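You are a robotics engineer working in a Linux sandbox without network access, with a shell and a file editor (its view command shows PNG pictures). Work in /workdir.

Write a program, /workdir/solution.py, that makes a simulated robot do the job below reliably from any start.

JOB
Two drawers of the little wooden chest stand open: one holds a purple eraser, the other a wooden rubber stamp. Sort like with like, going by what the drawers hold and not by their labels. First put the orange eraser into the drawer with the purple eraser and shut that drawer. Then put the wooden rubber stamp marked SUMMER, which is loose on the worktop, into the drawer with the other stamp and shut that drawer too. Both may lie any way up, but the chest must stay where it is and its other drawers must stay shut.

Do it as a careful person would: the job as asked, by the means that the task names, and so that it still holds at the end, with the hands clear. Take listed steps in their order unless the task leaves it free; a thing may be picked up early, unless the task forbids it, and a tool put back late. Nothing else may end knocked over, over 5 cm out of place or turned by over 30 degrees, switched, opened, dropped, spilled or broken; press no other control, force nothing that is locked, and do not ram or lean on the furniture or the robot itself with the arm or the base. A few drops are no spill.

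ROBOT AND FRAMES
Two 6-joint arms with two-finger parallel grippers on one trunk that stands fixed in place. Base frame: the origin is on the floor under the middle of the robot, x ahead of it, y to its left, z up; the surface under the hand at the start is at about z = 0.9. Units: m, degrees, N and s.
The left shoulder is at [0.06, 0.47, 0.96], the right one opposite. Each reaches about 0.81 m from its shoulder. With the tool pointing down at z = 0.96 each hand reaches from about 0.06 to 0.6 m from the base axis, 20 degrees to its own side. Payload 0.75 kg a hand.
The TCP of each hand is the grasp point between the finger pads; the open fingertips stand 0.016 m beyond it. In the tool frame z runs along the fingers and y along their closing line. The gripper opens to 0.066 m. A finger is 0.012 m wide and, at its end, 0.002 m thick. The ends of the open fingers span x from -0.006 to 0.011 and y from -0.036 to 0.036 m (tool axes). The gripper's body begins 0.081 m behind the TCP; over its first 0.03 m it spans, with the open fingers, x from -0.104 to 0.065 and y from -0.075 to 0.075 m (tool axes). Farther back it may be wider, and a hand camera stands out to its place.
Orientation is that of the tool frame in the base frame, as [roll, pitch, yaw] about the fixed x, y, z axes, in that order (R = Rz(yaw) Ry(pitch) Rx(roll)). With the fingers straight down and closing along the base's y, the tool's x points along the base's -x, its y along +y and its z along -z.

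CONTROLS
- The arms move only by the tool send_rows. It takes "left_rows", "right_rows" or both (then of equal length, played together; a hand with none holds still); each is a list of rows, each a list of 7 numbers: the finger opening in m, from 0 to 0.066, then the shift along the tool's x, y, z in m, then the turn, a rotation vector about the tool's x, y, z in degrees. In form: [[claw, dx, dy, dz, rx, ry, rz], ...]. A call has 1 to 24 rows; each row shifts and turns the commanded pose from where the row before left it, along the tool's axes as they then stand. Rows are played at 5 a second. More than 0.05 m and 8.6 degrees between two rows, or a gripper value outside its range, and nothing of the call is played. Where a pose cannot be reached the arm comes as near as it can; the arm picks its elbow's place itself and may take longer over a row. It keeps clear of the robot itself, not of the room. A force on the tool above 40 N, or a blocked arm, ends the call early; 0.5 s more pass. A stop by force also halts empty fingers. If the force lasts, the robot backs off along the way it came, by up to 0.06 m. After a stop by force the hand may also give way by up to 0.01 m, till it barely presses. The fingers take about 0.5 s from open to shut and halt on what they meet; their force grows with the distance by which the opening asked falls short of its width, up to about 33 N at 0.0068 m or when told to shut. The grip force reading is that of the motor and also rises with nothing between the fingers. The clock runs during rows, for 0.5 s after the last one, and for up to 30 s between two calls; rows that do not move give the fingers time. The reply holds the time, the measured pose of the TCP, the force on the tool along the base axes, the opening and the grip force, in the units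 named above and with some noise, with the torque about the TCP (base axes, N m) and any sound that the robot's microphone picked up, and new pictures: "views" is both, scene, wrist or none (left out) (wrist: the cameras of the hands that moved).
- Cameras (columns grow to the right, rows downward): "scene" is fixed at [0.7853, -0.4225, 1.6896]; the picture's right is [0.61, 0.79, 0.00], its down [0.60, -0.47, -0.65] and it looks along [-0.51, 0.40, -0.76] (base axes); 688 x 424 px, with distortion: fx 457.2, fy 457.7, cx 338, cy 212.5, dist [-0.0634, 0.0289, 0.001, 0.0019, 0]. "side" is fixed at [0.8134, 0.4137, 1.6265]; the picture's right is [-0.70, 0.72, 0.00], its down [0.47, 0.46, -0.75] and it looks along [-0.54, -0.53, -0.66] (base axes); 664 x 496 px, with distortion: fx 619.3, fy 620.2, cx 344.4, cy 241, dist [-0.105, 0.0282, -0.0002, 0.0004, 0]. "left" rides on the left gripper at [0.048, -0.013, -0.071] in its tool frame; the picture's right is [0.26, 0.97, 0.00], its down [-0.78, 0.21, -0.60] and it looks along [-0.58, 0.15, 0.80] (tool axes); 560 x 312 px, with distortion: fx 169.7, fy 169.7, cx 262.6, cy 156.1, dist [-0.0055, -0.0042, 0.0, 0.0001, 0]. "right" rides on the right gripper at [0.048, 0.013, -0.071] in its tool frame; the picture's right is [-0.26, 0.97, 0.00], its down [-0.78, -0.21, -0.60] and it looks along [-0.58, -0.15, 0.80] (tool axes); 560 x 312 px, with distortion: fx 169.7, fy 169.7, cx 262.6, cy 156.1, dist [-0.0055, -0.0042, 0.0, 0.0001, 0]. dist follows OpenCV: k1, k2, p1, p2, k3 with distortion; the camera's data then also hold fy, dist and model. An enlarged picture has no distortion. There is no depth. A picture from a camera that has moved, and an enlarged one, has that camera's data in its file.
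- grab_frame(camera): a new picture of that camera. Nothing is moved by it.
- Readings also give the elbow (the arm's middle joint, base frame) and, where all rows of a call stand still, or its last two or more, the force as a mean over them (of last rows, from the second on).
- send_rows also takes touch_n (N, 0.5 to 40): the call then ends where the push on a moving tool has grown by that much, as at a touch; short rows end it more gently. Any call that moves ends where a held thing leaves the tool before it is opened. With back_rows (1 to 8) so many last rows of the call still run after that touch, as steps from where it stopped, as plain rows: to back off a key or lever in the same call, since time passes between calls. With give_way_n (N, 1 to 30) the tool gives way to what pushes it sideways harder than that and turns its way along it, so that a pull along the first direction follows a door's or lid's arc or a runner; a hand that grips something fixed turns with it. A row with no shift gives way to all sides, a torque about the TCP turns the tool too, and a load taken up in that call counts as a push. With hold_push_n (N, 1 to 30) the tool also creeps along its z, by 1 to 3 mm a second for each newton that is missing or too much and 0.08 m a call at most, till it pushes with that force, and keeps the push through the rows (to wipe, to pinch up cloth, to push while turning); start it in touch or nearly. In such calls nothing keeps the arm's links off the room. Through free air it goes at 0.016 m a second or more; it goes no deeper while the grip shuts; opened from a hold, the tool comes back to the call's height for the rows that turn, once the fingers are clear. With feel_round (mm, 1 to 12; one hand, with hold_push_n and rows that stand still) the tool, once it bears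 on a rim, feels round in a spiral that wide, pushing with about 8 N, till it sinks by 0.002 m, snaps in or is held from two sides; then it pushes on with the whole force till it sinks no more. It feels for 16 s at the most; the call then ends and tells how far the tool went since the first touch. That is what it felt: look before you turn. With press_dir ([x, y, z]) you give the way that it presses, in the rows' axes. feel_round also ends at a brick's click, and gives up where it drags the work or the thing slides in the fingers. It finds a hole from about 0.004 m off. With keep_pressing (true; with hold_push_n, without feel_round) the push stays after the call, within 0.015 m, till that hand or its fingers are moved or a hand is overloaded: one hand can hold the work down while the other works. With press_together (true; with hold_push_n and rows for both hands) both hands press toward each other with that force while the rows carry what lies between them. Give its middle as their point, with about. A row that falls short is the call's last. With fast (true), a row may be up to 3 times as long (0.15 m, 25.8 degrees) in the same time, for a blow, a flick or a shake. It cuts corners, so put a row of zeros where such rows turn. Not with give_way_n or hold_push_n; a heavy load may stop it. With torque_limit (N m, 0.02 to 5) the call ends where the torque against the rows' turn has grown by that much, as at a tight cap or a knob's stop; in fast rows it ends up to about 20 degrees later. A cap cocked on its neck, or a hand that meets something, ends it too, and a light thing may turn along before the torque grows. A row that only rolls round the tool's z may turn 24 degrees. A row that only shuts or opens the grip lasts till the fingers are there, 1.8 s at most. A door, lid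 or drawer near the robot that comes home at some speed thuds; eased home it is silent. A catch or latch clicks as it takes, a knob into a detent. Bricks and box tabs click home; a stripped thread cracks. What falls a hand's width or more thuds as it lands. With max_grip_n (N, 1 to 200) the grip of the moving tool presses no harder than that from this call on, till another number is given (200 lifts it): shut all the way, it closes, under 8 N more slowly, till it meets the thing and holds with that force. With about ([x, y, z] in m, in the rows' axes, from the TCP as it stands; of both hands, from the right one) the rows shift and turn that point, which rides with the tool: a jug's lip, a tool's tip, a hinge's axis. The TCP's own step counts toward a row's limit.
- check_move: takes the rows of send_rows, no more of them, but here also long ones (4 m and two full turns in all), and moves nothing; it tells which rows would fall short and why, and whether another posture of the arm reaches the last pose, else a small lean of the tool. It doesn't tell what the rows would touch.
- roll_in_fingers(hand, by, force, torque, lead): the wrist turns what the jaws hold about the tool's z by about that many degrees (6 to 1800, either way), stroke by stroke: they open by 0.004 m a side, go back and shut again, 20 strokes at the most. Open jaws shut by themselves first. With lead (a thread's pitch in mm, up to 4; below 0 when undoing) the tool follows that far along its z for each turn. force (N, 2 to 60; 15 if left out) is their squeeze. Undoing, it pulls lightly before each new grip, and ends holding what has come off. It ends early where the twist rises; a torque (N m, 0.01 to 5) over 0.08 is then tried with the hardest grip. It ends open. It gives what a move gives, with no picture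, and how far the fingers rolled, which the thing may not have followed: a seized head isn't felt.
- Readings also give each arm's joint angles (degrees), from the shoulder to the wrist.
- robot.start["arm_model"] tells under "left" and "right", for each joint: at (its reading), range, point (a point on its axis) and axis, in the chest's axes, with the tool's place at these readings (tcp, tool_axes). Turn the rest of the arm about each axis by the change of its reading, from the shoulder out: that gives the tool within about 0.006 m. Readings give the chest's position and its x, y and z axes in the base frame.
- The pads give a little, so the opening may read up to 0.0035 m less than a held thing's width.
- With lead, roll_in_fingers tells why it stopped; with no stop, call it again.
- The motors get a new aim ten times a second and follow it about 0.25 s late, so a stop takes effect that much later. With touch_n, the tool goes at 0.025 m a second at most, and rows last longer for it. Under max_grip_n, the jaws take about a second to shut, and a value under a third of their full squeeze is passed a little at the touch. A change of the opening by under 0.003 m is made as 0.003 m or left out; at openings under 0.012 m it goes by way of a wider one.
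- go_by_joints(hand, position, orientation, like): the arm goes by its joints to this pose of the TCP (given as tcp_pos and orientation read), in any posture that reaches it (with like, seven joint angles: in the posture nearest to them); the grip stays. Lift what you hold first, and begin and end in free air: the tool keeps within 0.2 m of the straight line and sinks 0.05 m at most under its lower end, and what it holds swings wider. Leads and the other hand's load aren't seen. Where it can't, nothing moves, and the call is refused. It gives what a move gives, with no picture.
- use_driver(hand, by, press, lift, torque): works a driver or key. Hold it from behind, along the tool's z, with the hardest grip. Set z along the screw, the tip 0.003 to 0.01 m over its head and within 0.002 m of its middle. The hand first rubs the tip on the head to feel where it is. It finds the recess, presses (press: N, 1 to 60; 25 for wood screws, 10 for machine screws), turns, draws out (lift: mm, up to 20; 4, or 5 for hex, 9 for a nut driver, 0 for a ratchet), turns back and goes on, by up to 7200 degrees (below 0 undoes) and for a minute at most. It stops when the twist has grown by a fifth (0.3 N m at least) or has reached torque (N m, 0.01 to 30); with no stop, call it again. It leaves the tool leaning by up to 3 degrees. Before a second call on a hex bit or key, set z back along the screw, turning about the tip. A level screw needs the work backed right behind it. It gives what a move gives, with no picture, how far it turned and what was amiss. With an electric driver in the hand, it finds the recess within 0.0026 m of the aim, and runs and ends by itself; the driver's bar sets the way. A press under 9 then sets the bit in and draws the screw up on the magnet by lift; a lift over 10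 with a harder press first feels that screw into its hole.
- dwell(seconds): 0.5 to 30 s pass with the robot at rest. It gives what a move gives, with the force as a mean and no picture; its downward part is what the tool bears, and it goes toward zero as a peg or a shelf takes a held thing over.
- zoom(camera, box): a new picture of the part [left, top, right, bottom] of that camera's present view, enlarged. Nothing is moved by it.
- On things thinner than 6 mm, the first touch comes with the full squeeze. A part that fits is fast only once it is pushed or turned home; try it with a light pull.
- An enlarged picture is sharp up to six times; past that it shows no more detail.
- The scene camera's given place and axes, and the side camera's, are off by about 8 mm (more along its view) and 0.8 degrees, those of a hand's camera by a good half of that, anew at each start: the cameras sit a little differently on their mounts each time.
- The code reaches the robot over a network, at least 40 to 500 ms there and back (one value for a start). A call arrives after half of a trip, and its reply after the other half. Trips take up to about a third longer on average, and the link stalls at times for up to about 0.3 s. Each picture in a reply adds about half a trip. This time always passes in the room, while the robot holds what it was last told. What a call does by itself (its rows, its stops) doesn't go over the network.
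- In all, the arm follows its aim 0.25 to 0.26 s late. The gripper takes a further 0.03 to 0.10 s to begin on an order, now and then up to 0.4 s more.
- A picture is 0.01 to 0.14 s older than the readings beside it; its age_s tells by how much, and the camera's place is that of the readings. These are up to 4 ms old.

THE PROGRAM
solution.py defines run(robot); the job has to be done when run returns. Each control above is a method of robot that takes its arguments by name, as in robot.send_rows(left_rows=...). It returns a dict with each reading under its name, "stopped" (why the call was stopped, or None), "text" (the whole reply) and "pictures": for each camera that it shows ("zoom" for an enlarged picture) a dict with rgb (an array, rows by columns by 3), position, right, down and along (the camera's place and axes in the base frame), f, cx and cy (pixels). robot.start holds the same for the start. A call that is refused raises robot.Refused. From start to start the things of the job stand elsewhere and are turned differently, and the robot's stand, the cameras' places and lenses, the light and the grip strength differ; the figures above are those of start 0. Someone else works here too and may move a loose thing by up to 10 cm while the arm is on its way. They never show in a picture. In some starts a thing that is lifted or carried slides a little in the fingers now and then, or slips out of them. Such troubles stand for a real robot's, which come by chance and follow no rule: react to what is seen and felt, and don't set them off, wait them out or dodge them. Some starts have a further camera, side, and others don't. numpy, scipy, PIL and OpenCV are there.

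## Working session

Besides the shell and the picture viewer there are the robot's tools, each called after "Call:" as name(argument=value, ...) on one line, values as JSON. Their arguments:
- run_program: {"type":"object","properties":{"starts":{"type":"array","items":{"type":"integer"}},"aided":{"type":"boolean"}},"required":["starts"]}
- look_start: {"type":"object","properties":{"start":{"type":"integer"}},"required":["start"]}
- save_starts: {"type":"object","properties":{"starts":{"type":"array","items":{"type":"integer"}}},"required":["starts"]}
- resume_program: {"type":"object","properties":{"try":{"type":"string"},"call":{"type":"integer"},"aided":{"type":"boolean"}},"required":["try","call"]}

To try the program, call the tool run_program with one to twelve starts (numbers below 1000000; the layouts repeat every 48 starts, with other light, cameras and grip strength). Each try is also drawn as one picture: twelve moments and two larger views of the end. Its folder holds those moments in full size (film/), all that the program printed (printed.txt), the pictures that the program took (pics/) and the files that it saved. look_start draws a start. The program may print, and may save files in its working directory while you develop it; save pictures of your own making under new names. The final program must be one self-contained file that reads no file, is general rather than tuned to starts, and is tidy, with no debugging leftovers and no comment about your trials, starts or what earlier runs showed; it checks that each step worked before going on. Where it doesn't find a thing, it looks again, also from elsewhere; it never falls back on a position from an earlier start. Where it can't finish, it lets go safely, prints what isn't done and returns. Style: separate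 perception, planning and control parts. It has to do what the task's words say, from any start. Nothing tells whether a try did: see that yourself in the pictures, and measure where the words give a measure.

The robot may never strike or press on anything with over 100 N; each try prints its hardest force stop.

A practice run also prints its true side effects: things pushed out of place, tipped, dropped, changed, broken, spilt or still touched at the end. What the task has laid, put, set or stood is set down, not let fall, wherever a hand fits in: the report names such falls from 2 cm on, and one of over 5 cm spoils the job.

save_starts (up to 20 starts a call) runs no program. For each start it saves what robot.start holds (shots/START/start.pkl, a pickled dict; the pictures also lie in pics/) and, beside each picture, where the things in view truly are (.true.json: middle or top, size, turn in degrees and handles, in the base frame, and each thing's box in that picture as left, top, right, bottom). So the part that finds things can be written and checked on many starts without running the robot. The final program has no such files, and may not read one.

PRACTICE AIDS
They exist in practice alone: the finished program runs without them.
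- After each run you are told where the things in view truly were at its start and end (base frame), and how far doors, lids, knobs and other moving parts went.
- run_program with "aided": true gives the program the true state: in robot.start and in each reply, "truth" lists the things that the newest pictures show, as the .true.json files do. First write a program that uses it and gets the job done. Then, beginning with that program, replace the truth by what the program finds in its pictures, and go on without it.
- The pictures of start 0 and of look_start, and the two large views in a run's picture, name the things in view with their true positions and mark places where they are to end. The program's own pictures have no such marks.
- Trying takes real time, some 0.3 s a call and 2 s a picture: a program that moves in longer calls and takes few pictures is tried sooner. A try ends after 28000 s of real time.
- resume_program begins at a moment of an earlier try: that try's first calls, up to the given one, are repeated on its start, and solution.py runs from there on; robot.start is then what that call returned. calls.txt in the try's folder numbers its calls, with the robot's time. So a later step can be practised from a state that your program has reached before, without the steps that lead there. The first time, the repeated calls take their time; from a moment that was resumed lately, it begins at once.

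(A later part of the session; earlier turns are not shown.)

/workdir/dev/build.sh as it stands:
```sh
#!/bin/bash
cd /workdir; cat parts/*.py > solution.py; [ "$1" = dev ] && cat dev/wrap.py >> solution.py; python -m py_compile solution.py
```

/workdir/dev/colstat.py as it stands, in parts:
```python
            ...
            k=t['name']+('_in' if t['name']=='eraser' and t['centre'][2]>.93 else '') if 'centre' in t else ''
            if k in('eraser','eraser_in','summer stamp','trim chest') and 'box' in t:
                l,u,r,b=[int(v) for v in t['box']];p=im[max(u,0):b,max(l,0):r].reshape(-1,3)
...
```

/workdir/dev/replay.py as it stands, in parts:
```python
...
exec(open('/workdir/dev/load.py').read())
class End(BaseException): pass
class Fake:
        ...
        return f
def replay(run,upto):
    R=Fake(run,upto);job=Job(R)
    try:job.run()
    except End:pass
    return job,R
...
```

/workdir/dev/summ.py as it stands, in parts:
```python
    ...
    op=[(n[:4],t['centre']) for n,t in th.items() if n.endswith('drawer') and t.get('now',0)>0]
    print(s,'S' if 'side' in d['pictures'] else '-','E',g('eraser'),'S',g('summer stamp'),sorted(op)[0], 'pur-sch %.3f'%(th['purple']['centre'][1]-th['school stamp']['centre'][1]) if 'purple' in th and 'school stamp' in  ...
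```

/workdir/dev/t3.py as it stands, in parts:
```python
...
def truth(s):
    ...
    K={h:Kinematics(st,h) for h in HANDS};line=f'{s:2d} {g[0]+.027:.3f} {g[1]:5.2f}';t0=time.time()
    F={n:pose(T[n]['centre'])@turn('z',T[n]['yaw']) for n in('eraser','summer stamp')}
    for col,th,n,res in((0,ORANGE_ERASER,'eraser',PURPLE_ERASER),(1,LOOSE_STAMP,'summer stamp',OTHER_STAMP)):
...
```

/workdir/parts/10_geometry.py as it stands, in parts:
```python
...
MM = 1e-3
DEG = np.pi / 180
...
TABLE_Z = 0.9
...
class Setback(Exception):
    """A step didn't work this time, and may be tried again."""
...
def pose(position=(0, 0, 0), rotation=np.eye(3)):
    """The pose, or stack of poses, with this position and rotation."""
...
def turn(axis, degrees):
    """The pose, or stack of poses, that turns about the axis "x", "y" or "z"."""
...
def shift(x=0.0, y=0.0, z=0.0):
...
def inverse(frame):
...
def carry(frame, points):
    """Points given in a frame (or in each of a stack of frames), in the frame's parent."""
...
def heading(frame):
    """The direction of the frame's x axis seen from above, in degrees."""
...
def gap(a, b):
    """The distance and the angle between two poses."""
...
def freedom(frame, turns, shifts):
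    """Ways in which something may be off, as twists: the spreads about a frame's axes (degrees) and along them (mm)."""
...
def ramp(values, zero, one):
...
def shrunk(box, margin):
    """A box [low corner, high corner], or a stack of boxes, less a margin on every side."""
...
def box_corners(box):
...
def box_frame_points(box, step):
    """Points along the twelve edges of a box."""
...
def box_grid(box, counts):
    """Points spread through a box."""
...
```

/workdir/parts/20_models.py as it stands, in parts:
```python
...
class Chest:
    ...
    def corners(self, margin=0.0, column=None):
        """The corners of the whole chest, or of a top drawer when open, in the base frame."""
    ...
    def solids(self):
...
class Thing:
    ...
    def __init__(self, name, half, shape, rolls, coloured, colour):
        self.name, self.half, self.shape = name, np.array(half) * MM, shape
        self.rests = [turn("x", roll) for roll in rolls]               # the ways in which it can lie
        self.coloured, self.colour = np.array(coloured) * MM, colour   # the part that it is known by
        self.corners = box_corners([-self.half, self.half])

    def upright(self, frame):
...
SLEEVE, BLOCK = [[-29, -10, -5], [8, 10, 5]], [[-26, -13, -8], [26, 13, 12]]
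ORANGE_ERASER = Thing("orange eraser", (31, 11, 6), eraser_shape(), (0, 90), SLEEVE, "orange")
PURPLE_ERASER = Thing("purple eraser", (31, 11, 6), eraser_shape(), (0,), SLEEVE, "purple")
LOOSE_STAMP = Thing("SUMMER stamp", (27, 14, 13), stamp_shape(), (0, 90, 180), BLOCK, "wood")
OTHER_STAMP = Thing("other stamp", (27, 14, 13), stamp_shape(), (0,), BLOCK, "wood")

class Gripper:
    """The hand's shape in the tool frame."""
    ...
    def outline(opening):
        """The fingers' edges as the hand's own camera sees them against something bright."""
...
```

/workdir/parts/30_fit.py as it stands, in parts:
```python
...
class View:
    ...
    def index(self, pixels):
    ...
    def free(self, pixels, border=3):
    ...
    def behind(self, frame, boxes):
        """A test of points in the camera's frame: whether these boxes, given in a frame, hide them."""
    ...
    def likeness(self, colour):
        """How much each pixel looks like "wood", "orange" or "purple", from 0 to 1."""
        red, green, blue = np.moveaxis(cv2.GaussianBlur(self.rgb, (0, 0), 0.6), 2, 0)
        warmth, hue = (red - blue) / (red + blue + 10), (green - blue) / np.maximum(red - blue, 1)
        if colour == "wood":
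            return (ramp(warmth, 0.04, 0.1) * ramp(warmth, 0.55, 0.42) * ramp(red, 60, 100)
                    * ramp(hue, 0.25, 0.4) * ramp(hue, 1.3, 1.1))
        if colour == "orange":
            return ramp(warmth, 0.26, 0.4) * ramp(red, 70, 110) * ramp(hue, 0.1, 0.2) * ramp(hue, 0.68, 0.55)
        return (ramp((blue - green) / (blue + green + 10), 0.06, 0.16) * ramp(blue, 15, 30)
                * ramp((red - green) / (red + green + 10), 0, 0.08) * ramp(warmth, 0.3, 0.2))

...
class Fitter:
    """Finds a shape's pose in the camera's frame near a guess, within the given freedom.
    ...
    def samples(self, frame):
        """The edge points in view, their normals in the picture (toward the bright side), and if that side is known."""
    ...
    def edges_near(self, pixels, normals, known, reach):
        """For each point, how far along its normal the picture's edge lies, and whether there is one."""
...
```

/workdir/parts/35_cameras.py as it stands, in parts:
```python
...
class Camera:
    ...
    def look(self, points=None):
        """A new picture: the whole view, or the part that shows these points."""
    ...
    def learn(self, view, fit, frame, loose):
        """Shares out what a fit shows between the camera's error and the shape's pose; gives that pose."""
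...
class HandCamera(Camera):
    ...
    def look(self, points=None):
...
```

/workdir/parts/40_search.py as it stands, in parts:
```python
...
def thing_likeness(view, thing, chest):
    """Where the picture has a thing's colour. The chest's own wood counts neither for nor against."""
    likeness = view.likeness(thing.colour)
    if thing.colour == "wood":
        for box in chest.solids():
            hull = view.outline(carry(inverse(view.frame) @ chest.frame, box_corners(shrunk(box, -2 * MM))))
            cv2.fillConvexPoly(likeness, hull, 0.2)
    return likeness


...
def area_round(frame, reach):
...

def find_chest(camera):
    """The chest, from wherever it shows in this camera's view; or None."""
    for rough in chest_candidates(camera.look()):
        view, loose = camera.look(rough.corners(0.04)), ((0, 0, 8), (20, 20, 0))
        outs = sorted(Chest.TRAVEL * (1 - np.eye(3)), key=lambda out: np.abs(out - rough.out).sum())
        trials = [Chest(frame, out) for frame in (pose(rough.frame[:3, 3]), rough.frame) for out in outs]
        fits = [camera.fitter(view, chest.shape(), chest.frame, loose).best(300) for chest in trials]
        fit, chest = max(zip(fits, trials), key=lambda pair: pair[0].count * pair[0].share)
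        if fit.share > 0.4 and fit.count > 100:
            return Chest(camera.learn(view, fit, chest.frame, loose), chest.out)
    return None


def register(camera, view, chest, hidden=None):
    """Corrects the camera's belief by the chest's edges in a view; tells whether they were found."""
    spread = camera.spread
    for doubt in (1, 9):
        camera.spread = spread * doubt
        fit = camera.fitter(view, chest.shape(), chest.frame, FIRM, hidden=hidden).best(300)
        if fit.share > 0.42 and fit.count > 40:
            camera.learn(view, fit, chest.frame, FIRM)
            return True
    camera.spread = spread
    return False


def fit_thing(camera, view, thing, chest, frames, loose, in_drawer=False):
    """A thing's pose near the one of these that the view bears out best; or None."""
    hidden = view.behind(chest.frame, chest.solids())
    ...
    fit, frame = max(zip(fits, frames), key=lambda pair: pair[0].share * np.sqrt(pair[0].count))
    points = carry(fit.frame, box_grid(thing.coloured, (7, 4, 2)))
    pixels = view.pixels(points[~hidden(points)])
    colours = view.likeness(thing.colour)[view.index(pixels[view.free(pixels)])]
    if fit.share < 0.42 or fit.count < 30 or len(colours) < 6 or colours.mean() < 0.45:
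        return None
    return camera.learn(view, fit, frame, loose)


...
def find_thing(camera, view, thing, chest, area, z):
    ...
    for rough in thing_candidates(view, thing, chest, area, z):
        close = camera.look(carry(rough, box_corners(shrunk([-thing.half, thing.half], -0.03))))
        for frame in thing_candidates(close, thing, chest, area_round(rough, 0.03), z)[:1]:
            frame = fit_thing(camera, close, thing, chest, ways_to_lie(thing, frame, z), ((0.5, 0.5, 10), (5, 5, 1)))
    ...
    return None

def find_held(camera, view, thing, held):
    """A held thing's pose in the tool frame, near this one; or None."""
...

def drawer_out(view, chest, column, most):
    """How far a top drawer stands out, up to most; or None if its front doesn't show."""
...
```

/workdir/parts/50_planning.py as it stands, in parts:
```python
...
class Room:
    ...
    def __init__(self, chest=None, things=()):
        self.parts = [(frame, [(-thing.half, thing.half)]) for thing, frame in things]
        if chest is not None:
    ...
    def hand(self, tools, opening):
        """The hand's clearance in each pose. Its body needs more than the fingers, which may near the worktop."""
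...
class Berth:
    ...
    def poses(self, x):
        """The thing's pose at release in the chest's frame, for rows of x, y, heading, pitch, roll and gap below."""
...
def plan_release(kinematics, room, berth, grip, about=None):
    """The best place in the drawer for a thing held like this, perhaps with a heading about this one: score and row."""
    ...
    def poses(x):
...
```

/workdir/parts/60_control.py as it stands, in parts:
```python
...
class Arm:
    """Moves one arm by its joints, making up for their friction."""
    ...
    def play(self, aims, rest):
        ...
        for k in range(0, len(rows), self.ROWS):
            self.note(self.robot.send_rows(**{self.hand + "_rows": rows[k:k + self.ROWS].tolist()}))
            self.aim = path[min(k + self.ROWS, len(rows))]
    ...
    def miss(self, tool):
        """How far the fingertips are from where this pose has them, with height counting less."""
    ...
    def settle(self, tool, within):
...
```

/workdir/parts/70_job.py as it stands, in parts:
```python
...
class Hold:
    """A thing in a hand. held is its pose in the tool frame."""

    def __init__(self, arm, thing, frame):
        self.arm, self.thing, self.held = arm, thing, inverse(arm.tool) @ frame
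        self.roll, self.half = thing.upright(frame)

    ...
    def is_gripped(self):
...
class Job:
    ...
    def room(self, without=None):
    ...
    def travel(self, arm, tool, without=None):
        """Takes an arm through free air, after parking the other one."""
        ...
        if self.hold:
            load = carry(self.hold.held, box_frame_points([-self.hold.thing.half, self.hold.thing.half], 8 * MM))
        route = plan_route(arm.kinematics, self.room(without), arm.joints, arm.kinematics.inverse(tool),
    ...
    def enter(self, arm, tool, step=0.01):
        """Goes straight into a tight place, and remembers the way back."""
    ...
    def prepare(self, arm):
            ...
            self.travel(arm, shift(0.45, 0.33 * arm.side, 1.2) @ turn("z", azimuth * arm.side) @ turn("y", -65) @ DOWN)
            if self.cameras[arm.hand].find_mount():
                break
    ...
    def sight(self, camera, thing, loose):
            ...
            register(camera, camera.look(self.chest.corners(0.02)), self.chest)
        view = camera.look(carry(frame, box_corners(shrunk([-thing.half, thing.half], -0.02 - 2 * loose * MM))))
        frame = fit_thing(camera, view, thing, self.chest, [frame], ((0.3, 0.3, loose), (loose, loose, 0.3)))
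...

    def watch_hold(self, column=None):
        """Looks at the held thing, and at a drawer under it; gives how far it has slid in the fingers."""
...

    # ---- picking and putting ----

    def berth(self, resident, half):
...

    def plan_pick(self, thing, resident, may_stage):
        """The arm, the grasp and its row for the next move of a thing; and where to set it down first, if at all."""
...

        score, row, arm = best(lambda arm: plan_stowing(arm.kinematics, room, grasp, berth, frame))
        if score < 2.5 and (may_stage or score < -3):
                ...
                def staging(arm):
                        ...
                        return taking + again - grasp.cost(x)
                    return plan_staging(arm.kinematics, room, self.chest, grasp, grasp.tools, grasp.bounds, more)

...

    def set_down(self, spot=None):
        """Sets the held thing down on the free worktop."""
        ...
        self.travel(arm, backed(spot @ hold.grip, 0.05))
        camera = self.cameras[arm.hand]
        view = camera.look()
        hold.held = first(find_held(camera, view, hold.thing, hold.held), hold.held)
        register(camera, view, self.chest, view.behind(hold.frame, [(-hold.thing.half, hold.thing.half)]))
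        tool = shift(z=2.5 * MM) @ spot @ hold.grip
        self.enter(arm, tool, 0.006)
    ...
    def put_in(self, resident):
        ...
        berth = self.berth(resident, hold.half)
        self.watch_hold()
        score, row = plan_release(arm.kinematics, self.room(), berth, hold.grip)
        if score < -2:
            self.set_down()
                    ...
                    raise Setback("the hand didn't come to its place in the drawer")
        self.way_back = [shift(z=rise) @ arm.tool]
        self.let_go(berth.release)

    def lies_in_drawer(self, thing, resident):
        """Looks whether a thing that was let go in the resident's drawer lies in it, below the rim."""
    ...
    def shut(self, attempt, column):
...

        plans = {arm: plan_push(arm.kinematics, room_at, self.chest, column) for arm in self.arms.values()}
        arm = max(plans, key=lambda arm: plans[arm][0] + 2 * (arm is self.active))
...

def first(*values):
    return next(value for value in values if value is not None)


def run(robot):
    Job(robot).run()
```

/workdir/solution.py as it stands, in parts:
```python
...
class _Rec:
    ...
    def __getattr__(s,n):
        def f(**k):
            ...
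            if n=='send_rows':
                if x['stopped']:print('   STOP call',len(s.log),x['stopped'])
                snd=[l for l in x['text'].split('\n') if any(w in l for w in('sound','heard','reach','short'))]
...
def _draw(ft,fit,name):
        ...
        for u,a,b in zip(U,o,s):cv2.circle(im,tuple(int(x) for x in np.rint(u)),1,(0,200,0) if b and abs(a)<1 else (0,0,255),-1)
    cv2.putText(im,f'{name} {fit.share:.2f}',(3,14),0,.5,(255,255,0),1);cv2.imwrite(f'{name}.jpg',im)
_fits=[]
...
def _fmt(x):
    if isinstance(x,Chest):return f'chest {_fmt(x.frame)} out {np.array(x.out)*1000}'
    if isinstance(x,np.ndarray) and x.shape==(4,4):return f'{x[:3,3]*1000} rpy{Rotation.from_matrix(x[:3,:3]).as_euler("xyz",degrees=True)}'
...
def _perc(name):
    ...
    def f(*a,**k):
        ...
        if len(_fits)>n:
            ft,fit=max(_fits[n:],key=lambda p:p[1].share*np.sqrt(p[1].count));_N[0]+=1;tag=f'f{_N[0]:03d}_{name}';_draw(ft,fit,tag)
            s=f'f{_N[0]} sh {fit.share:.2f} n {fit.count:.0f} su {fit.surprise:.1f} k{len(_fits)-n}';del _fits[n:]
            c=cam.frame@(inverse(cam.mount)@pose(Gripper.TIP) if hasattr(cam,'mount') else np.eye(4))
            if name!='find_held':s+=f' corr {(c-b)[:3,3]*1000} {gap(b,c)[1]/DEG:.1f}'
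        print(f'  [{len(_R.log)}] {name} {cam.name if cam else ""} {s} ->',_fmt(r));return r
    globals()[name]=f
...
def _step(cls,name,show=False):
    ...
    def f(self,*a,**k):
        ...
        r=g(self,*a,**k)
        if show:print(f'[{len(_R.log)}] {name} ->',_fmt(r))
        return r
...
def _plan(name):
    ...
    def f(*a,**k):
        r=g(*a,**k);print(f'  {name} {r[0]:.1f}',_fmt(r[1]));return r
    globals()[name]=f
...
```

```bash
cd /workdir && cat > dev/wrap.py <<'E'


# ---- dev wrapper ----
import pickle, time, sys, traceback, builtins
np.set_printoptions(suppress=True,linewidth=200,precision=1)
_LOG=open('log.txt','w')
def _p(*a):builtins.print(*a,file=_LOG,flush=True)
def print(*a):
    _p('>>',*a);builtins.print(*a)
class _Rec:
    def __init__(s,r):s.r=r;s.start=r.start;s.Refused=r.Refused;s.log=[];s.truth={};s.note(r.start)
    def note(s,x):
        for t in x.get('truth') or []:
            n=t['name']
            if n=='eraser':
                if 'purple' not in s.truth and t['centre'][2]>.95 and len(s.log)<25:s.truth['purple']=t
                p=s.truth.get('purple')
                if p and abs(t['centre'][1]-p['centre'][1])<.004 and abs(t['centre'][2]-.964)<.002 and abs(abs(t['yaw'])-90)<8 and t['centre'][0]>p['centre'][0]-.006:n='purple'
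            s.truth[n]=t
    def __getattr__(s,n):
        def f(**k):
            try:x=getattr(s.r,n)(**k)
            except s.Refused as e:
                s.log.append((n,k,str(e)));_p('   REFUSED',n,e);raise
            s.log.append((n,k,x));s.note(x)
            if n=='send_rows':
                if x['stopped']:_p('   STOP call',len(s.log),x['stopped'],x['left_force'],x['right_force'])
                snd=[l for l in x['text'].split('\n') if any(w in l for w in('sound','heard','reach','short','thud','click'))]
                if snd:_p('   TEXT',len(s.log),snd)
            return x
        return f
_N=[0];_TN={'orange eraser':'eraser','purple eraser':'purple','SUMMER stamp':'summer stamp','other stamp':'school stamp'}
def _terr(thing,frame):
    t=_R.truth.get(_TN[thing.name]);c=_R.truth.get('trim chest')
    if t is None or c is None or frame is None or _J[0].chest is None:return ''
    C=pose(c['centre'])@turn('z',c['yaw']+90)@shift(-.055,0,-.052);f=C@inverse(_J[0].chest.frame)@frame
    return f" ERR {(f[:3,3]-t['centre'])*1000} yaw{(heading(f)-t['yaw']+90)%180-90:.0f} T({t['tilt']})"
def _draw(ft,fit,name):
    v=ft.view;im=v.rgb[...,::-1].astype(np.uint8).copy();im[v.blocked>0]=im[v.blocked>0]//2+np.array([40,0,0],np.uint8)
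    P,N,K=ft.samples(fit.frame)
    if len(P):
        U=v.pixels(carry(fit.frame,P));o,s=ft.edges_near(U,N,K,2)
        for u,a,b in zip(U,o,s):cv2.circle(im,tuple(int(x) for x in np.rint(u)),1,(0,200,0) if b and abs(a)<1 else (0,0,255),-1)
    cv2.imwrite(f'{name}.jpg',im)
_fits=[]
_ob=Fitter.best
def _best(self,*a):
    f=_ob(self,*a);_fits.append((self,f));return f
Fitter.best=_best
def _fmt(x):
    if isinstance(x,Chest):return f'chest {_fmt(x.frame)} out {np.array(x.out)*1000}'
    if isinstance(x,Fit):return f'fit {x.share:.2f}/{x.count:.0f}'
    if isinstance(x,np.ndarray) and x.shape==(4,4):return f'{x[:3,3]*1000} rpy{Rotation.from_matrix(x[:3,:3]).as_euler("xyz",degrees=True).round()}'
    if isinstance(x,dict):return str({getattr(k,"name",k):_fmt(v) for k,v in x.items()})
    if isinstance(x,tuple):return ' '.join(_fmt(v) for v in x)
    if isinstance(x,(Arm,Camera,Thing)):return getattr(x,'hand',None) or x.name
    if isinstance(x,np.ndarray):return str(np.where(np.abs(x)<.1,x*1000,x))
    if isinstance(x,float):return f'{x:.4f}'
    return str(x) if isinstance(x,(int,bool,np.bool_,np.integer,str,type(None))) else ''
def _perc(name):
    g=globals()[name]
    def f(*a,**k):
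        n=len(_fits);cam=a[0] if isinstance(a[0],Camera) else None;tip=lambda:cam.frame@(inverse(cam.mount)@pose(Gripper.TIP) if hasattr(cam,'mount') else np.eye(4));b=tip() if cam else None
        r=g(*a,**k);s='';e=''
        if len(_fits)>n:
            ft,fit=max(_fits[n:],key=lambda p:p[1].share*np.sqrt(p[1].count));_N[0]+=1;tag=f'f{_N[0]:03d}_{name}';_draw(ft,fit,tag)
            s=f'f{_N[0]} sh {fit.share:.2f} n {fit.count:.0f} su {fit.surprise:.1f}';del _fits[n:];c=tip()
            if name!='find_held':s+=f' corr {(c-b)[:3,3]*1000} {gap(b,c)[1]/DEG:.1f}'
        if name=='fit_thing':e=_terr(a[2],r)
        if name=='find_held' and r is not None:e=_terr(a[2],cam.arm.tool@r)
        if name=='drawer_out':e=' T'+str([round(t['now']*1000) for n,t in sorted(((n,t) for n,t in _R.truth.items() if n.endswith('drawer') and t['centre'][2]>.95),key=lambda p:p[1]['centre'][1])])+' chest'+str(_R.truth.get('trim chest',{}).get('centre'))
        _p(f'  [{len(_R.log)}] {name} {cam.name if cam else ""} {s} ->',_fmt(r)+e);return r
    globals()[name]=f
for _n in('find_chest','register','fit_thing','find_held','drawer_out'):_perc(_n)
def _step(cls,name,show=False):
    if not hasattr(cls,name):return
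    g=getattr(cls,name)
    def f(self,*a,**k):
        if not show:_p(f'[{len(_R.log)}] {name}',' '.join(_fmt(x) for x in a))
        r=g(self,*a,**k)
        if show:_p(f'[{len(_R.log)}] {name} ->',_fmt(r))
        return r
    setattr(cls,name,f)
for _n in('inspect','locate','pick','set_down','put_in','let_go','lies_in_drawer','shut'):_step(Job,_n)
_step(Job,'plan_pick',True);_step(HandCamera,'find_mount',True)
def _plan(name):
    g=globals()[name]
    def f(*a,**k):
        r=g(*a,**k);_p(f'  {name} {r[0]:.1f}',_fmt(r[1]));return r
    globals()[name]=f
for _n in('plan_stowing','plan_release','plan_staging','plan_push'):_plan(_n)
_ol=Arm.line
def _line(self,tool,*a,**k):
    _ol(self,tool,*a,**k);_p(f'    [{len(_R.log)}] line e{(carry(self.tool,Gripper.TIP[None])-carry(tool,Gripper.TIP[None]))[0]*1000} F{np.round(self.reply[self.hand+"_force"])} w{self.width*1000:.1f} b{self.joints[2]/DEG:.0f}')
Arm.line=_line
_J=[None];_oi=Job.__init__
def _init(self,r):_J[0]=self;_oi(self,r)
Job.__init__=_init
_run=run
def run(robot):
    global _R
    _R=_Rec(robot);t=time.process_time()
    try:_run(_R)
    except Exception:_p(traceback.format_exc());raise
    finally:
        pickle.dump((robot.start,_R.log),open('rec.pkl','wb'));print('cpu',round(time.process_time()-t),'calls',len(_R.log))
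E
python - <<'E'
import re
def sub(f,a,b):
    s=open(f).read();assert s.count(a)==1,(f,a,s.count(a));open(f,'w').write(s.replace(a,b))
sub('parts/30_fit.py','''            return ramp(warmth, 0.26, 0.4) * ramp(red, 70, 110) * ramp(hue, 0.1, 0.2) * ramp(hue, 0.68, 0.55)''',
'''            glare = ramp(red, 235, 253)
            return (ramp(warmth + 0.18 * glare, 0.26, 0.4) * ramp(red, 70, 110)
                    * ramp(hue, 0.1, 0.2) * ramp(hue - 0.1 * glare, 0.68, 0.55))''')
sub('parts/40_search.py','''    """Where the picture has a thing's colour. The chest's own wood counts neither for nor against."""
    likeness = view.likeness(thing.colour)
    if thing.colour == "wood":
        for box in chest.solids():
            hull = view.outline(carry(inverse(view.frame) @ chest.frame, box_corners(shrunk(box, -2 * MM))))
            cv2.fillConvexPoly(likeness, hull, 0.2)
    return likeness
''','''    """Where the picture has a thing's colour, with the print filled in. The chest counts neither for nor against."""
    size = 1 + 2 * int(1.5 * MM * view.f / (view.frame[2, 3] - TABLE_Z) + 0.5)
    likeness = cv2.morphologyEx(view.likeness(thing.colour), cv2.MORPH_CLOSE, np.ones((size, size)))
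    for box in chest.solids():
        hull = view.outline(carry(inverse(view.frame) @ chest.frame, box_corners(shrunk(box, -2 * MM))))
        cv2.fillConvexPoly(likeness, hull, 0.2)
    return likeness
''')
sub('parts/40_search.py','''    points = carry(fit.frame, box_grid(thing.coloured, (7, 4, 2)))
    pixels = view.pixels(points[~hidden(points)])
    colours = view.likeness(thing.colour)[view.index(pixels[view.free(pixels)])]
    if fit.share < 0.42 or fit.count < 30 or len(colours) < 6 or colours.mean() < 0.45:
        return None
    return camera.learn(view, fit, frame, loose)
''','''    return camera.learn(view, fit, frame, loose) if fit.share > 0.45 and fit.count > 30 else None
''')
sub('parts/40_search.py','area_round(rough, 0.03)','area_round(rough, 0.04)')
s=open('parts/40_search.py').read()
a=s.index('def find_held');b=s.index('def drawer_out')
s=s[:a]+'''def find_held(camera, view, thing, guesses, hidden):
    """A held thing's pose in the tool frame: near the first guess, unless the view clearly shows it elsewhere; or None."""
    def fit(held, slide):
        ways = freedom(tips, (1, 4 * slide, 1.5), (2 * slide, 1, 1.5 * slide))
        return Fitter(view, thing.shape, inverse(camera.mount) @ held, ways, hidden, dark_ground=False).best(150 * slide)

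    tips = inverse(camera.mount) @ pose(Gripper.TIP)
    near = fit(guesses[0], 1)
    best = max([fit(held, 4) for held in guesses], key=lambda fit: fit.count * fit.share)
    if near.count * near.share > 0.8 * best.count * best.share:
        best = near
    return camera.mount @ best.frame if best.share > 0.5 and best.count > 30 else None


'''+s[b:]
open('parts/40_search.py','w').write(s)

s=open('parts/70_job.py').read()
a=s.index('    def watch_hold');b=s.index('    # ---- picking and putting')
s=s[:a]+'''    def check_grip(self):
        if not self.hold.is_gripped():
            raise Setback(f"the {self.hold.thing.name} isn't in the hand")

    def look_past_hold(self, points):
        """Corrects the holding arm by the chest's edges about these points; tells whether they were found."""
        camera = self.cameras[self.hold.arm.hand]
        view = camera.look(points)
        return register(camera, view, self.chest, view.behind(self.hold.frame, [self.hold.thing.box(2 * MM)]))

    def watch_hold(self):
        """Looks at the held thing; gives how far it has slid in the fingers, or None if it doesn't show well."""
        self.check_grip()
        hold, camera = self.hold, self.cameras[self.hold.arm.hand]
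        view = camera.look(carry(hold.frame, box_corners(hold.thing.box(0.015))))
        held = find_held(camera, view, hold.thing, [hold.held, hold.taken], view.behind(self.chest.frame, self.chest.solids()))
        if held is None:
            return None
        slid = np.linalg.norm(carry(held, hold.thing.corners) - carry(hold.held, hold.thing.corners), axis=1).max()
        hold.held = held
        return slid

'''+s[b:]
a=s.index('        camera = self.cameras[arm.hand]\n        view = camera.look()\n        hold.held = first');b=s.index('        tool = shift(z=2.5')
s=s[:a]+'''        self.watch_hold()
        self.look_past_hold(None)
'''+s[b:]
a=s.index('        self.watch_hold()\n        score, row = plan_release');b=s.index('        self.way_back = [shift(z=rise) @ arm.tool]')
s=s[:a]+'''        if self.watch_hold() is None:
            print(f"The {hold.thing.name} doesn't show well in the hand.")
        score, row = plan_release(arm.kinematics, self.room(), berth, hold.grip)
        if score < -2:
            self.set_down()
            raise Setback(f"the {hold.thing.name} sat badly in the hand")
        frame = berth.poses(row[None])
        rise, drawer = berth.rise(frame)[0], self.chest.corners(0.025, column)

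        def tool(share):
            return shift(z=share * rise) @ self.chest.frame @ frame[0] @ hold.grip

        self.travel(arm, shift(-0.08) @ tool(1.15))
        self.check_grip()
        self.look_past_hold(drawer)
        for share in (1.1, 0.85):
            self.enter(arm, tool(share), 0.01)
            if (self.watch_hold() or 0) > 3 * MM:
                raise Setback(f"the {hold.thing.name} slid in the fingers")
            if not self.look_past_hold(drawer):
                raise Setback("the drawer doesn't show well")
        arm.settle(tool(0.85), 1.1 * MM)
        for share in (0.4, 0):
            self.enter(arm, tool(share), 0.005)
            self.check_grip()
            self.look_past_hold(drawer)
            arm.settle(tool(share), 1.3 * MM)
            if arm.miss(tool(share)) > 4 * MM:
                raise Setback("the hand didn't come to its place in the drawer")
'''+s[b:]
s=s.replace('''        self.arm, self.thing, self.held = arm, thing, inverse(arm.tool) @ frame
''','''        self.arm, self.thing = arm, thing
        self.held = self.taken = inverse(arm.tool) @ frame
''').replace('held is its pose in the tool frame.','held is its pose in the tool frame, and taken what that was at first.')
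s=s.replace('''def first(*values):
    return next(value for value in values if value is not None)


''','')
s=s.replace('box_frame_points([-self.hold.thing.half, self.hold.thing.half], 8 * MM)','box_frame_points(self.hold.thing.box(), 8 * MM)')
s=s.replace('box_corners(shrunk([-thing.half, thing.half], -0.02 - 2 * loose * MM))','box_corners(thing.box(0.02 + 2 * loose * MM))')
open('parts/70_job.py','w').write(s)
sub('parts/40_search.py','box_corners(shrunk([-thing.half, thing.half], -0.03))','box_corners(thing.box(0.03))')
sub('parts/20_models.py','''        self.corners = box_corners([-self.half, self.half])
''','''        self.corners = box_corners(self.box())

    def box(self, margin=0.0):
        return shrunk([-self.half, self.half], -margin)
''')
sub('parts/50_planning.py','[(-thing.half, thing.half)]','[thing.box()]')
E
cat > dev/ed.py <<'E'
def sub(f,a,b):
    f='/workdir/parts/'+f;s=open(f).read();assert s.count(a)==1,(f,a,s.count(a));open(f,'w').write(s.replace(a,b))
def between(f,a,b,new):
    f='/workdir/parts/'+f;s=open(f).read();assert s.count(a)==1,(f,a,s.count(a));i=s.index(a);j=s.index(b,i+1) if b else len(s);open(f,'w').write(s[:i]+new+s[j:])
E
dev/build.sh dev && echo ok
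```

```text
ok
```

Call:
run_program(starts=[0,2], aided=true)

```text
start 0: the program crashed; ended at 21 s after 12 calls; force stops 0; side effects: none; picture: runs/011_start0/film.png
truly, at the start (base frame, m): eraser middle [0.448, -0.297, 0.906], turned -9.0 degrees; inside of the tags drawer top [0.521, -0.029, 0.958], turned -90.0 degrees; tags drawer middle [0.518, -0.029, 0.97], slid to 0.075 (shut 0.0, open 0.075); summer stamp middle [0.321, 0.223, 0.913], turned 38.0 degrees; inside of the gems drawer top [0.521, 0.05, 0.958], turned -90.0 degrees; gems drawer middle [0.518, 0.05, 0.97], slid to 0.075 (shut 0.0, open 0.075); school stamp middle [0.54, 0.05, 0.971], turned -90.0 degrees; eraser middle [0.54, -0.028, 0.964], turned -90.0 degrees; buttons drawer middle [0.593, 0.129, 0.97], slid to 0.0 (shut 0.0, open 0.075); trim chest middle [0.6, 0.05, 0.952], turned -90.0 degrees; studs drawer middle [0.593, 0.129, 0.92], slid to 0.0 (shut 0.0, open 0.075); foam square middle [0.558, 0.306, 0.901], turned -90.0 degrees
truly, at the end (base frame, m): eraser middle [0.448, -0.297, 0.906], turned -9.0 degrees; inside of the tags drawer top [0.521, -0.029, 0.958], turned -90.0 degrees; tags drawer middle [0.518, -0.029, 0.97], slid to 0.075 (shut 0.0, open 0.075); summer stamp middle [0.321, 0.223, 0.913], turned 38.0 degrees; inside of the gems drawer top [0.521, 0.05, 0.958], turned -90.0 degrees; gems drawer middle [0.518, 0.05, 0.97], slid to 0.075 (shut 0.0, open 0.075); school stamp middle [0.54, 0.05, 0.971], turned -90.0 degrees; eraser middle [0.54, -0.028, 0.964], turned -90.0 degrees; trim chest middle [0.6, 0.05, 0.952], turned -90.0 degrees; buttons drawer middle [0.593, 0.129, 0.97], slid to 0.0 (shut 0.0, open 0.075);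 spares drawer middle [0.593, 0.05, 0.92], slid to 0.0 (shut 0.0, open 0.075); scraps drawer middle [0.593, -0.029, 0.92], slid to 0.0 (shut 0.0, open 0.075); studs drawer middle [0.593, 0.129, 0.92], slid to 0.0 (shut 0.0, open 0.075); foam square middle [0.57, 0.294, 0.901], turned -90.0 degrees; foam square middle [0.558, 0.306, 0.901], turned -90.0 degrees; foam square middle [0.582, 0.294, 0.901], turned -90.0 degrees
truly, parts that move: tags drawer slides from 0 (shut) to 75 (open) mm: 75 at the start, 75 to 75 on the way, 75 at the end; gems drawer slides from 0 (shut) to 75 (open) mm: 75 at the start, 75 to 75 on the way, 75 at the end; buttons drawer slides from 0 (shut) to 75 (open) mm: 0 at the start, 0 to 0 on the way, 0 at the end; studs drawer slides from 0 (shut) to 75 (open) mm: 0 at the start, 0 to 0 on the way, 0 at the end; top middle drawer unit drawer slides from 0 (shut) to 475 (open) mm: 0 at the start, 0 to 0 on the way, 0 at the end; spares drawer slides from 0 (shut) to 75 (open) mm: 0 at the start, 0 to 0 on the way, 0 at the end; scraps drawer slides from 0 (shut) to 75 (open) mm: 0 at the start, 0 to 0 on the way, 0 at the end
cpu 3 calls 12
Traceback (most recent call last):
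  File "solution.py", line 1870, in run
    try:_run(_R)
        ~~~~^^^^
  File "solution.py", line 1767, in run
    Job(robot).run()
    ~~~~~~~~~~~~~~^^
  File "solution.py", line 1748, in run
    self.survey()
    ~~~~~~~~~~~^^
  File "solution.py", line 1489, in survey
    self.persist(self.inspect)
    ~~~~~~~~~~~~^^^^^^^^^^^^^^
  File "solution.py", line 1440, in persist
    return step(attempt, *arguments)
  File "solution.py", line 1847, in f
    r=g(self,*a,**k)
  File "solution.py", line 1498, in inspect
    outs = [drawer_out(view, self.chest, column, Chest.TRAVEL + 5 * MM) for column in range(3)]
            ~~~~~~~~~~^^^^^^^^^^^^^^^^^^^^^^^^^^^^^^^^^^^^^^^^^^^^^^^^^
  File "solution.py", line 1838, in f
    if name=='drawer_out':e=' T'+str([round(t['now']*1000) for n,t in sorted(((n,t) for n,t in _R.truth.items() if n.endswith('drawer') and t['centre'][2]>.95),key=lambda p:p[1]['centre'][1])])+' chest'+str(_R.truth.get('trim chest',{}).get('centre'))
                                                                      ~~~~~~^^^^^^^^^^^^^^^^^^^^^^^^^^^^^^^^^^^^^^^^^^^^^^^^^^^^^^^^^^^^^^^^^^^^^^^^^^^^^^^^^^^^^^^^^^^^^^^^^^^^^^^^^^^^^^^^^^^
  File "solution.py", line 1838, in <genexpr>
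    if name=='drawer_out':e=' T'+str([round(t['now']*1000) for n,t in sorted(((n,t) for n,t in _R.truth.items() if n.endswith('drawer') and t['centre'][2]>.95),key=lambda p:p[1]['centre'][1])])+' chest'+str(_R.truth.get('trim chest',{}).get('centre'))
                                                                                                                                            ~^^^^^^^^^^
KeyError: 'centre'

start 2: the program crashed; ended at 21 s after 12 calls; force stops 0; side effects: none; picture: runs/011_start2/film.png
truly, at the start (base frame, m): eraser middle [0.389, -0.231, 0.906], turned -40.0 degrees; inside of the tags drawer top [0.521, -0.079, 0.958], turned -90.0 degrees; tags drawer middle [0.518, -0.079, 0.97], slid to 0.075 (shut 0.0, open 0.075); summer stamp middle [0.349, 0.214, 0.913], turned -122.0 degrees; inside of the gems drawer top [0.521, 0.0, 0.958], turned -90.0 degrees; gems drawer middle [0.518, 0.0, 0.97], slid to 0.075 (shut 0.0, open 0.075); eraser middle [0.54, -0.078, 0.964], turned -90.0 degrees; school stamp middle [0.54, 0.0, 0.971], turned -90.0 degrees; buttons drawer middle [0.593, 0.079, 0.97], slid to 0.0 (shut 0.0, open 0.075); studs drawer middle [0.593, 0.079, 0.92], slid to 0.0 (shut 0.0, open 0.075); trim chest middle [0.6, 0.0, 0.952], turned -90.0 degrees; foam square middle [0.558, 0.257, 0.901], turned -90.0 degrees; foam square middle [0.545, 0.281, 0.901], turned -90.0 degrees; foam square middle [0.558, 0.269, 0.901], turned -90.0 degrees; foam square middle [0.57, 0.244, 0.901], turned -90.0 degrees; foam square middle [0.545, 0.294, 0.901], turned -90.0 degrees
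truly, at the end (base frame, m): eraser middle [0.389, -0.231, 0.906], turned -40.0 degrees; inside of the tags drawer top [0.521, -0.079, 0.958], turned -90.0 degrees; tags drawer middle [0.518, -0.079, 0.97], slid to 0.075 (shut 0.0, open 0.075); summer stamp middle [0.349, 0.214, 0.913], turned -122.0 degrees; inside of the gems drawer top [0.521, 0.0, 0.958], turned -90.0 degrees; gems drawer middle [0.518, 0.0, 0.97], slid to 0.075 (shut 0.0, open 0.075); school stamp middle [0.54, 0.0, 0.971], turned -90.0 degrees; eraser middle [0.54, -0.078, 0.964], turned -90.0 degrees; trim chest middle [0.6, 0.0, 0.952], turned -90.0 degrees; buttons drawer middle [0.593, 0.079, 0.97], slid to 0.0 (shut 0.0, open 0.075); scraps drawer middle [0.593, -0.079, 0.92], slid to 0.0 (shut 0.0, open 0.075); spares drawer middle [0.593, 0.0, 0.92], slid to 0.0 (shut 0.0, open 0.075); studs drawer middle [0.593, 0.079, 0.92], slid to 0.0 (shut 0.0, open 0.075); foam square middle [0.57, 0.244, 0.901], turned -90.0 degrees; foam square middle [0.582, 0.244, 0.901], turned -90.0 degrees; foam square middle [0.558, 0.257, 0.901], turned -90.0 degrees
truly, parts that move: tags drawer slides from 0 (shut) to 75 (open) mm: 75 at the start, 75 to 75 on the way, 75 at the end; gems drawer slides from 0 (shut) to 75 (open) mm: 75 at the start, 75 to 75 on the way, 75 at the end; buttons drawer slides from 0 (shut) to 75 (open) mm: 0 at the start, 0 to 0 on the way, 0 at the end; studs drawer slides from 0 (shut) to 75 (open) mm: 0 at the start, 0 to 0 on the way, 0 at the end; spares drawer slides from 0 (shut) to 75 (open) mm: 0 at the start, 0 to 0 on the way, 0 at the end; top middle drawer unit drawer slides from 0 (shut) to 475 (open) mm: 0 at the start, 0 to 0 on the way, 0 at the end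; scraps drawer slides from 0 (shut) to 75 (open) mm: 0 at the start, 0 to 0 on the way, 0 at the end
cpu 3 calls 12
Traceback (most recent call last):
  File "solution.py", line 1870, in run
    try:_run(_R)
        ~~~~^^^^
  File "solution.py", line 1767, in run
    Job(robot).run()
    ~~~~~~~~~~~~~~^^
  File "solution.py", line 1748, in run
    self.survey()
    ~~~~~~~~~~~^^
  File "solution.py", line 1489, in survey
    self.persist(self.inspect)
    ~~~~~~~~~~~~^^^^^^^^^^^^^^
  File "solution.py", line 1440, in persist
    return step(attempt, *arguments)
  File "solution.py", line 1847, in f
    r=g(self,*a,**k)
  File "solution.py", line 1498, in inspect
    outs = [drawer_out(view, self.chest, column, Chest.TRAVEL + 5 * MM) for column in range(3)]
            ~~~~~~~~~~^^^^^^^^^^^^^^^^^^^^^^^^^^^^^^^^^^^^^^^^^^^^^^^^^
  File "solution.py", line 1838, in f
    if name=='drawer_out':e=' T'+str([round(t['now']*1000) for n,t in sorted(((n,t) for n,t in _R.truth.items() if n.endswith('drawer') and t['centre'][2]>.95),key=lambda p:p[1]['centre'][1])])+' chest'+str(_R.truth.get('trim chest',{}).get('centre'))
                                                                      ~~~~~~^^^^^^^^^^^^^^^^^^^^^^^^^^^^^^^^^^^^^^^^^^^^^^^^^^^^^^^^^^^^^^^^^^^^^^^^^^^^^^^^^^^^^^^^^^^^^^^^^^^^^^^^^^^^^^^^^^^
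  File "solution.py", line 1838, in <genexpr>
    if name=='drawer_out':e=' T'+str([round(t['now']*1000) for n,t in sorted(((n,t) for n,t in _R.truth.items() if n.endswith('drawer') and t['centre'][2]>.95),key=lambda p:p[1]['centre'][1])])+' chest'+str(_R.truth.get('trim chest',{}).get('centre'))
                                                                                                                                            ~^^^^^^^^^^
KeyError: 'centre'
```

```bash
cd /workdir && sed -i "s/if n.endswith('drawer') and t\['centre'\]\[2\]>.95/if 'now' in t and t['centre'][2]>.95/" dev/wrap.py && cat > dev/smoke.py <<'E'
# runs the built solution.py on a recording, as a smoke test
import sys,os,pickle,runpy
src=open('/workdir/dev/replay.py').read();exec(src[src.index('class End'):src.index('def replay')])
os.makedirs('/tmp/smoke',exist_ok=True);os.chdir('/tmp/smoke')
try:runpy.run_path('/workdir/solution.py')['run'](Fake(sys.argv[1],int(sys.argv[2])))
except End:pass
E
dev/build.sh dev && python dev/smoke.py 010_start0 60; tail -12 /tmp/smoke/log.txt | cut -c1-200
```

```text
DIVERGED 14 go_by_joints zoom
cpu 5 calls 13
[7] find_mount -> True
  [10] find_chest scene f1 sh 0.91 n 421 su 0.9 corr [-0.9  0.7 -0.6] 0.7 -> chest [542.9  49.6 900. ] rpy[ 0.  0. -0.] out [75. 75.  0.]
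[10] inspect 0
  [12] register left f2 sh 0.83 n 351 su 1.4 corr [-3.  -0.5 -0.6] 3.1 -> True
  [12] drawer_out   -> 0.0750 T[75, 75, 0] chest[0.6, 0.05, 0.952]
  [12] drawer_out   -> 0.0750 T[75, 75, 0] chest[0.6, 0.05, 0.952]
  [12] drawer_out   -> 0.0000 T[75, 75, 0] chest[0.6, 0.05, 0.952]
  [13] register left f3 sh 0.81 n 298 su 0.7 corr [ 0.1 -0.3  0.4] 0.1 -> True
  [13] fit_thing left f4 sh 0.74 n 64 su 0.3 corr [-0.1 -0.1  0.4] 0.0 -> [537.5 -28.6 964. ] rpy[  0.   0. -90.] ERR [-0.2 -0.3 -0. ] yaw0 T(0)
  [13] fit_thing left f5 sh 0.66 n 69 su 3.3 corr [-1.3 -0.5 -1.4] 0.2 -> [534.1  48.6 971. ] rpy[ 0.  0. 90.] ERR [-3.8 -1.   0. ] yaw0 T(0)
[13] locate orange eraser
>> cpu 5 calls 13
```

```bash
cd /workdir && python - <<'E'
exec(open('dev/ed.py').read())
sub('40_search.py','''    return camera.learn(view, fit, frame, loose) if fit.share > 0.45 and fit.count > 30 else None
''','''    if fit.share < 0.45 or fit.count < 30:
        return None
    return camera.frame @ fit.frame if in_drawer else camera.learn(view, fit, frame, loose)
''')
E
dev/build.sh dev
```

```text
(no output)
```

Call:
run_program(starts=[0], aided=true)

```text
start 0: the program ran to its end; ended at 143 s after 97 calls; force stops 0; side effects: none; picture: runs/012_start0/film.png
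truly, at the start (base frame, m): eraser middle [0.448, -0.297, 0.906], turned -9.0 degrees; inside of the tags drawer top [0.521, -0.029, 0.958], turned -90.0 degrees; tags drawer middle [0.518, -0.029, 0.97], slid to 0.075 (shut 0.0, open 0.075); summer stamp middle [0.321, 0.223, 0.913], turned 38.0 degrees; inside of the gems drawer top [0.521, 0.05, 0.958], turned -90.0 degrees; gems drawer middle [0.518, 0.05, 0.97], slid to 0.075 (shut 0.0, open 0.075); school stamp middle [0.54, 0.05, 0.971], turned -90.0 degrees; eraser middle [0.54, -0.028, 0.964], turned -90.0 degrees; buttons drawer middle [0.593, 0.129, 0.97], slid to 0.0 (shut 0.0, open 0.075); trim chest middle [0.6, 0.05, 0.952], turned -90.0 degrees; studs drawer middle [0.593, 0.129, 0.92], slid to 0.0 (shut 0.0, open 0.075); foam square middle [0.558, 0.306, 0.901], turned -90.0 degrees
truly, at the end (base frame, m): eraser middle [0.539, -0.038, 0.964], turned 65.0 degrees; inside of the tags drawer top [0.558, -0.036, 0.958], turned -81.0 degrees; tags drawer middle [0.556, -0.037, 0.97], slid to 0.0749 (shut 0.0, open 0.075); summer stamp middle [0.321, 0.223, 0.913], turned 38.0 degrees; inside of the gems drawer top [0.546, 0.042, 0.958], turned -81.0 degrees; gems drawer middle [0.543, 0.041, 0.97], slid to 0.075 (shut 0.0, open 0.075); foam square middle [0.533, 0.406, 0.901], turned -90.0 degrees; foam square middle [0.533, 0.393, 0.901], turned -90.0 degrees; foam square middle [0.533, 0.381, 0.901], turned -90.0 degrees; foam square middle [0.533, 0.368, 0.901], turned -90.0 degrees; foam square middle [0.545, 0.406, 0.901], turned -90.0 degrees; foam square middle [0.545, 0.393, 0.901], turned -90.0 degrees; foam square middle [0.545, 0.381, 0.901], turned -90.0 degrees; foam square middle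 [0.545, 0.368, 0.901], turned -90.0 degrees; foam square middle [0.558, 0.406, 0.901], turned -90.0 degrees; foam square middle [0.545, 0.356, 0.901], turned -90.0 degrees
truly, parts that move: tags drawer slides from 0 (shut) to 75 (open) mm: 75 at the start, 74.9 to 75 on the way, 74.9 at the end; gems drawer slides from 0 (shut) to 75 (open) mm: 75 at the start, 75 to 75 on the way, 75 at the end; buttons drawer slides from 0 (shut) to 75 (open) mm: 0 at the start, 0 to 0 on the way, 0 at the end; studs drawer slides from 0 (shut) to 75 (open) mm: 0 at the start, 0 to 0 on the way, 0 at the end; top middle drawer unit drawer slides from 0 (shut) to 475 (open) mm: 0 at the start, 0 to 0 on the way, 0 at the end; spares drawer slides from 0 (shut) to 75 (open) mm: 0 at the start, 0 to 0 on the way, 0 at the end; top right drawer unit drawer slides from 0 (shut) to 475 (open) mm: 0 at the start, 0 to 0 on the way, 0 at the end; second right drawer unit drawer slides from 0 (shut) to 475 (open) mm: 0 at the start, 0 to 0 on the way, 0 at the end
Done: put the orange eraser with the purple eraser
Trying again: the drawer's front doesn't show well.
Trying again: the drawer's front doesn't show well.
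Trying again: the drawer's front doesn't show well.
Trying again: the drawer's front doesn't show well.
Trying again: the drawer's front doesn't show well.
Trying again: the drawer's front doesn't show well.
Trying again: the drawer's front doesn't show well.
Trying again: the drawer's front doesn't show well.
Trying again: the drawer's front doesn't show well.
Trying again: the drawer's front doesn't show well.
Trying again: the drawer's front doesn't show well.
Trying again: the drawer's front doesn't show well.
Giving up, as the drawer's front doesn't show well. Not done: shut the purple eraser's drawer; put the SUMMER stamp with the other stamp; shut the other stamp's drawer.
cpu 31 calls 97
```

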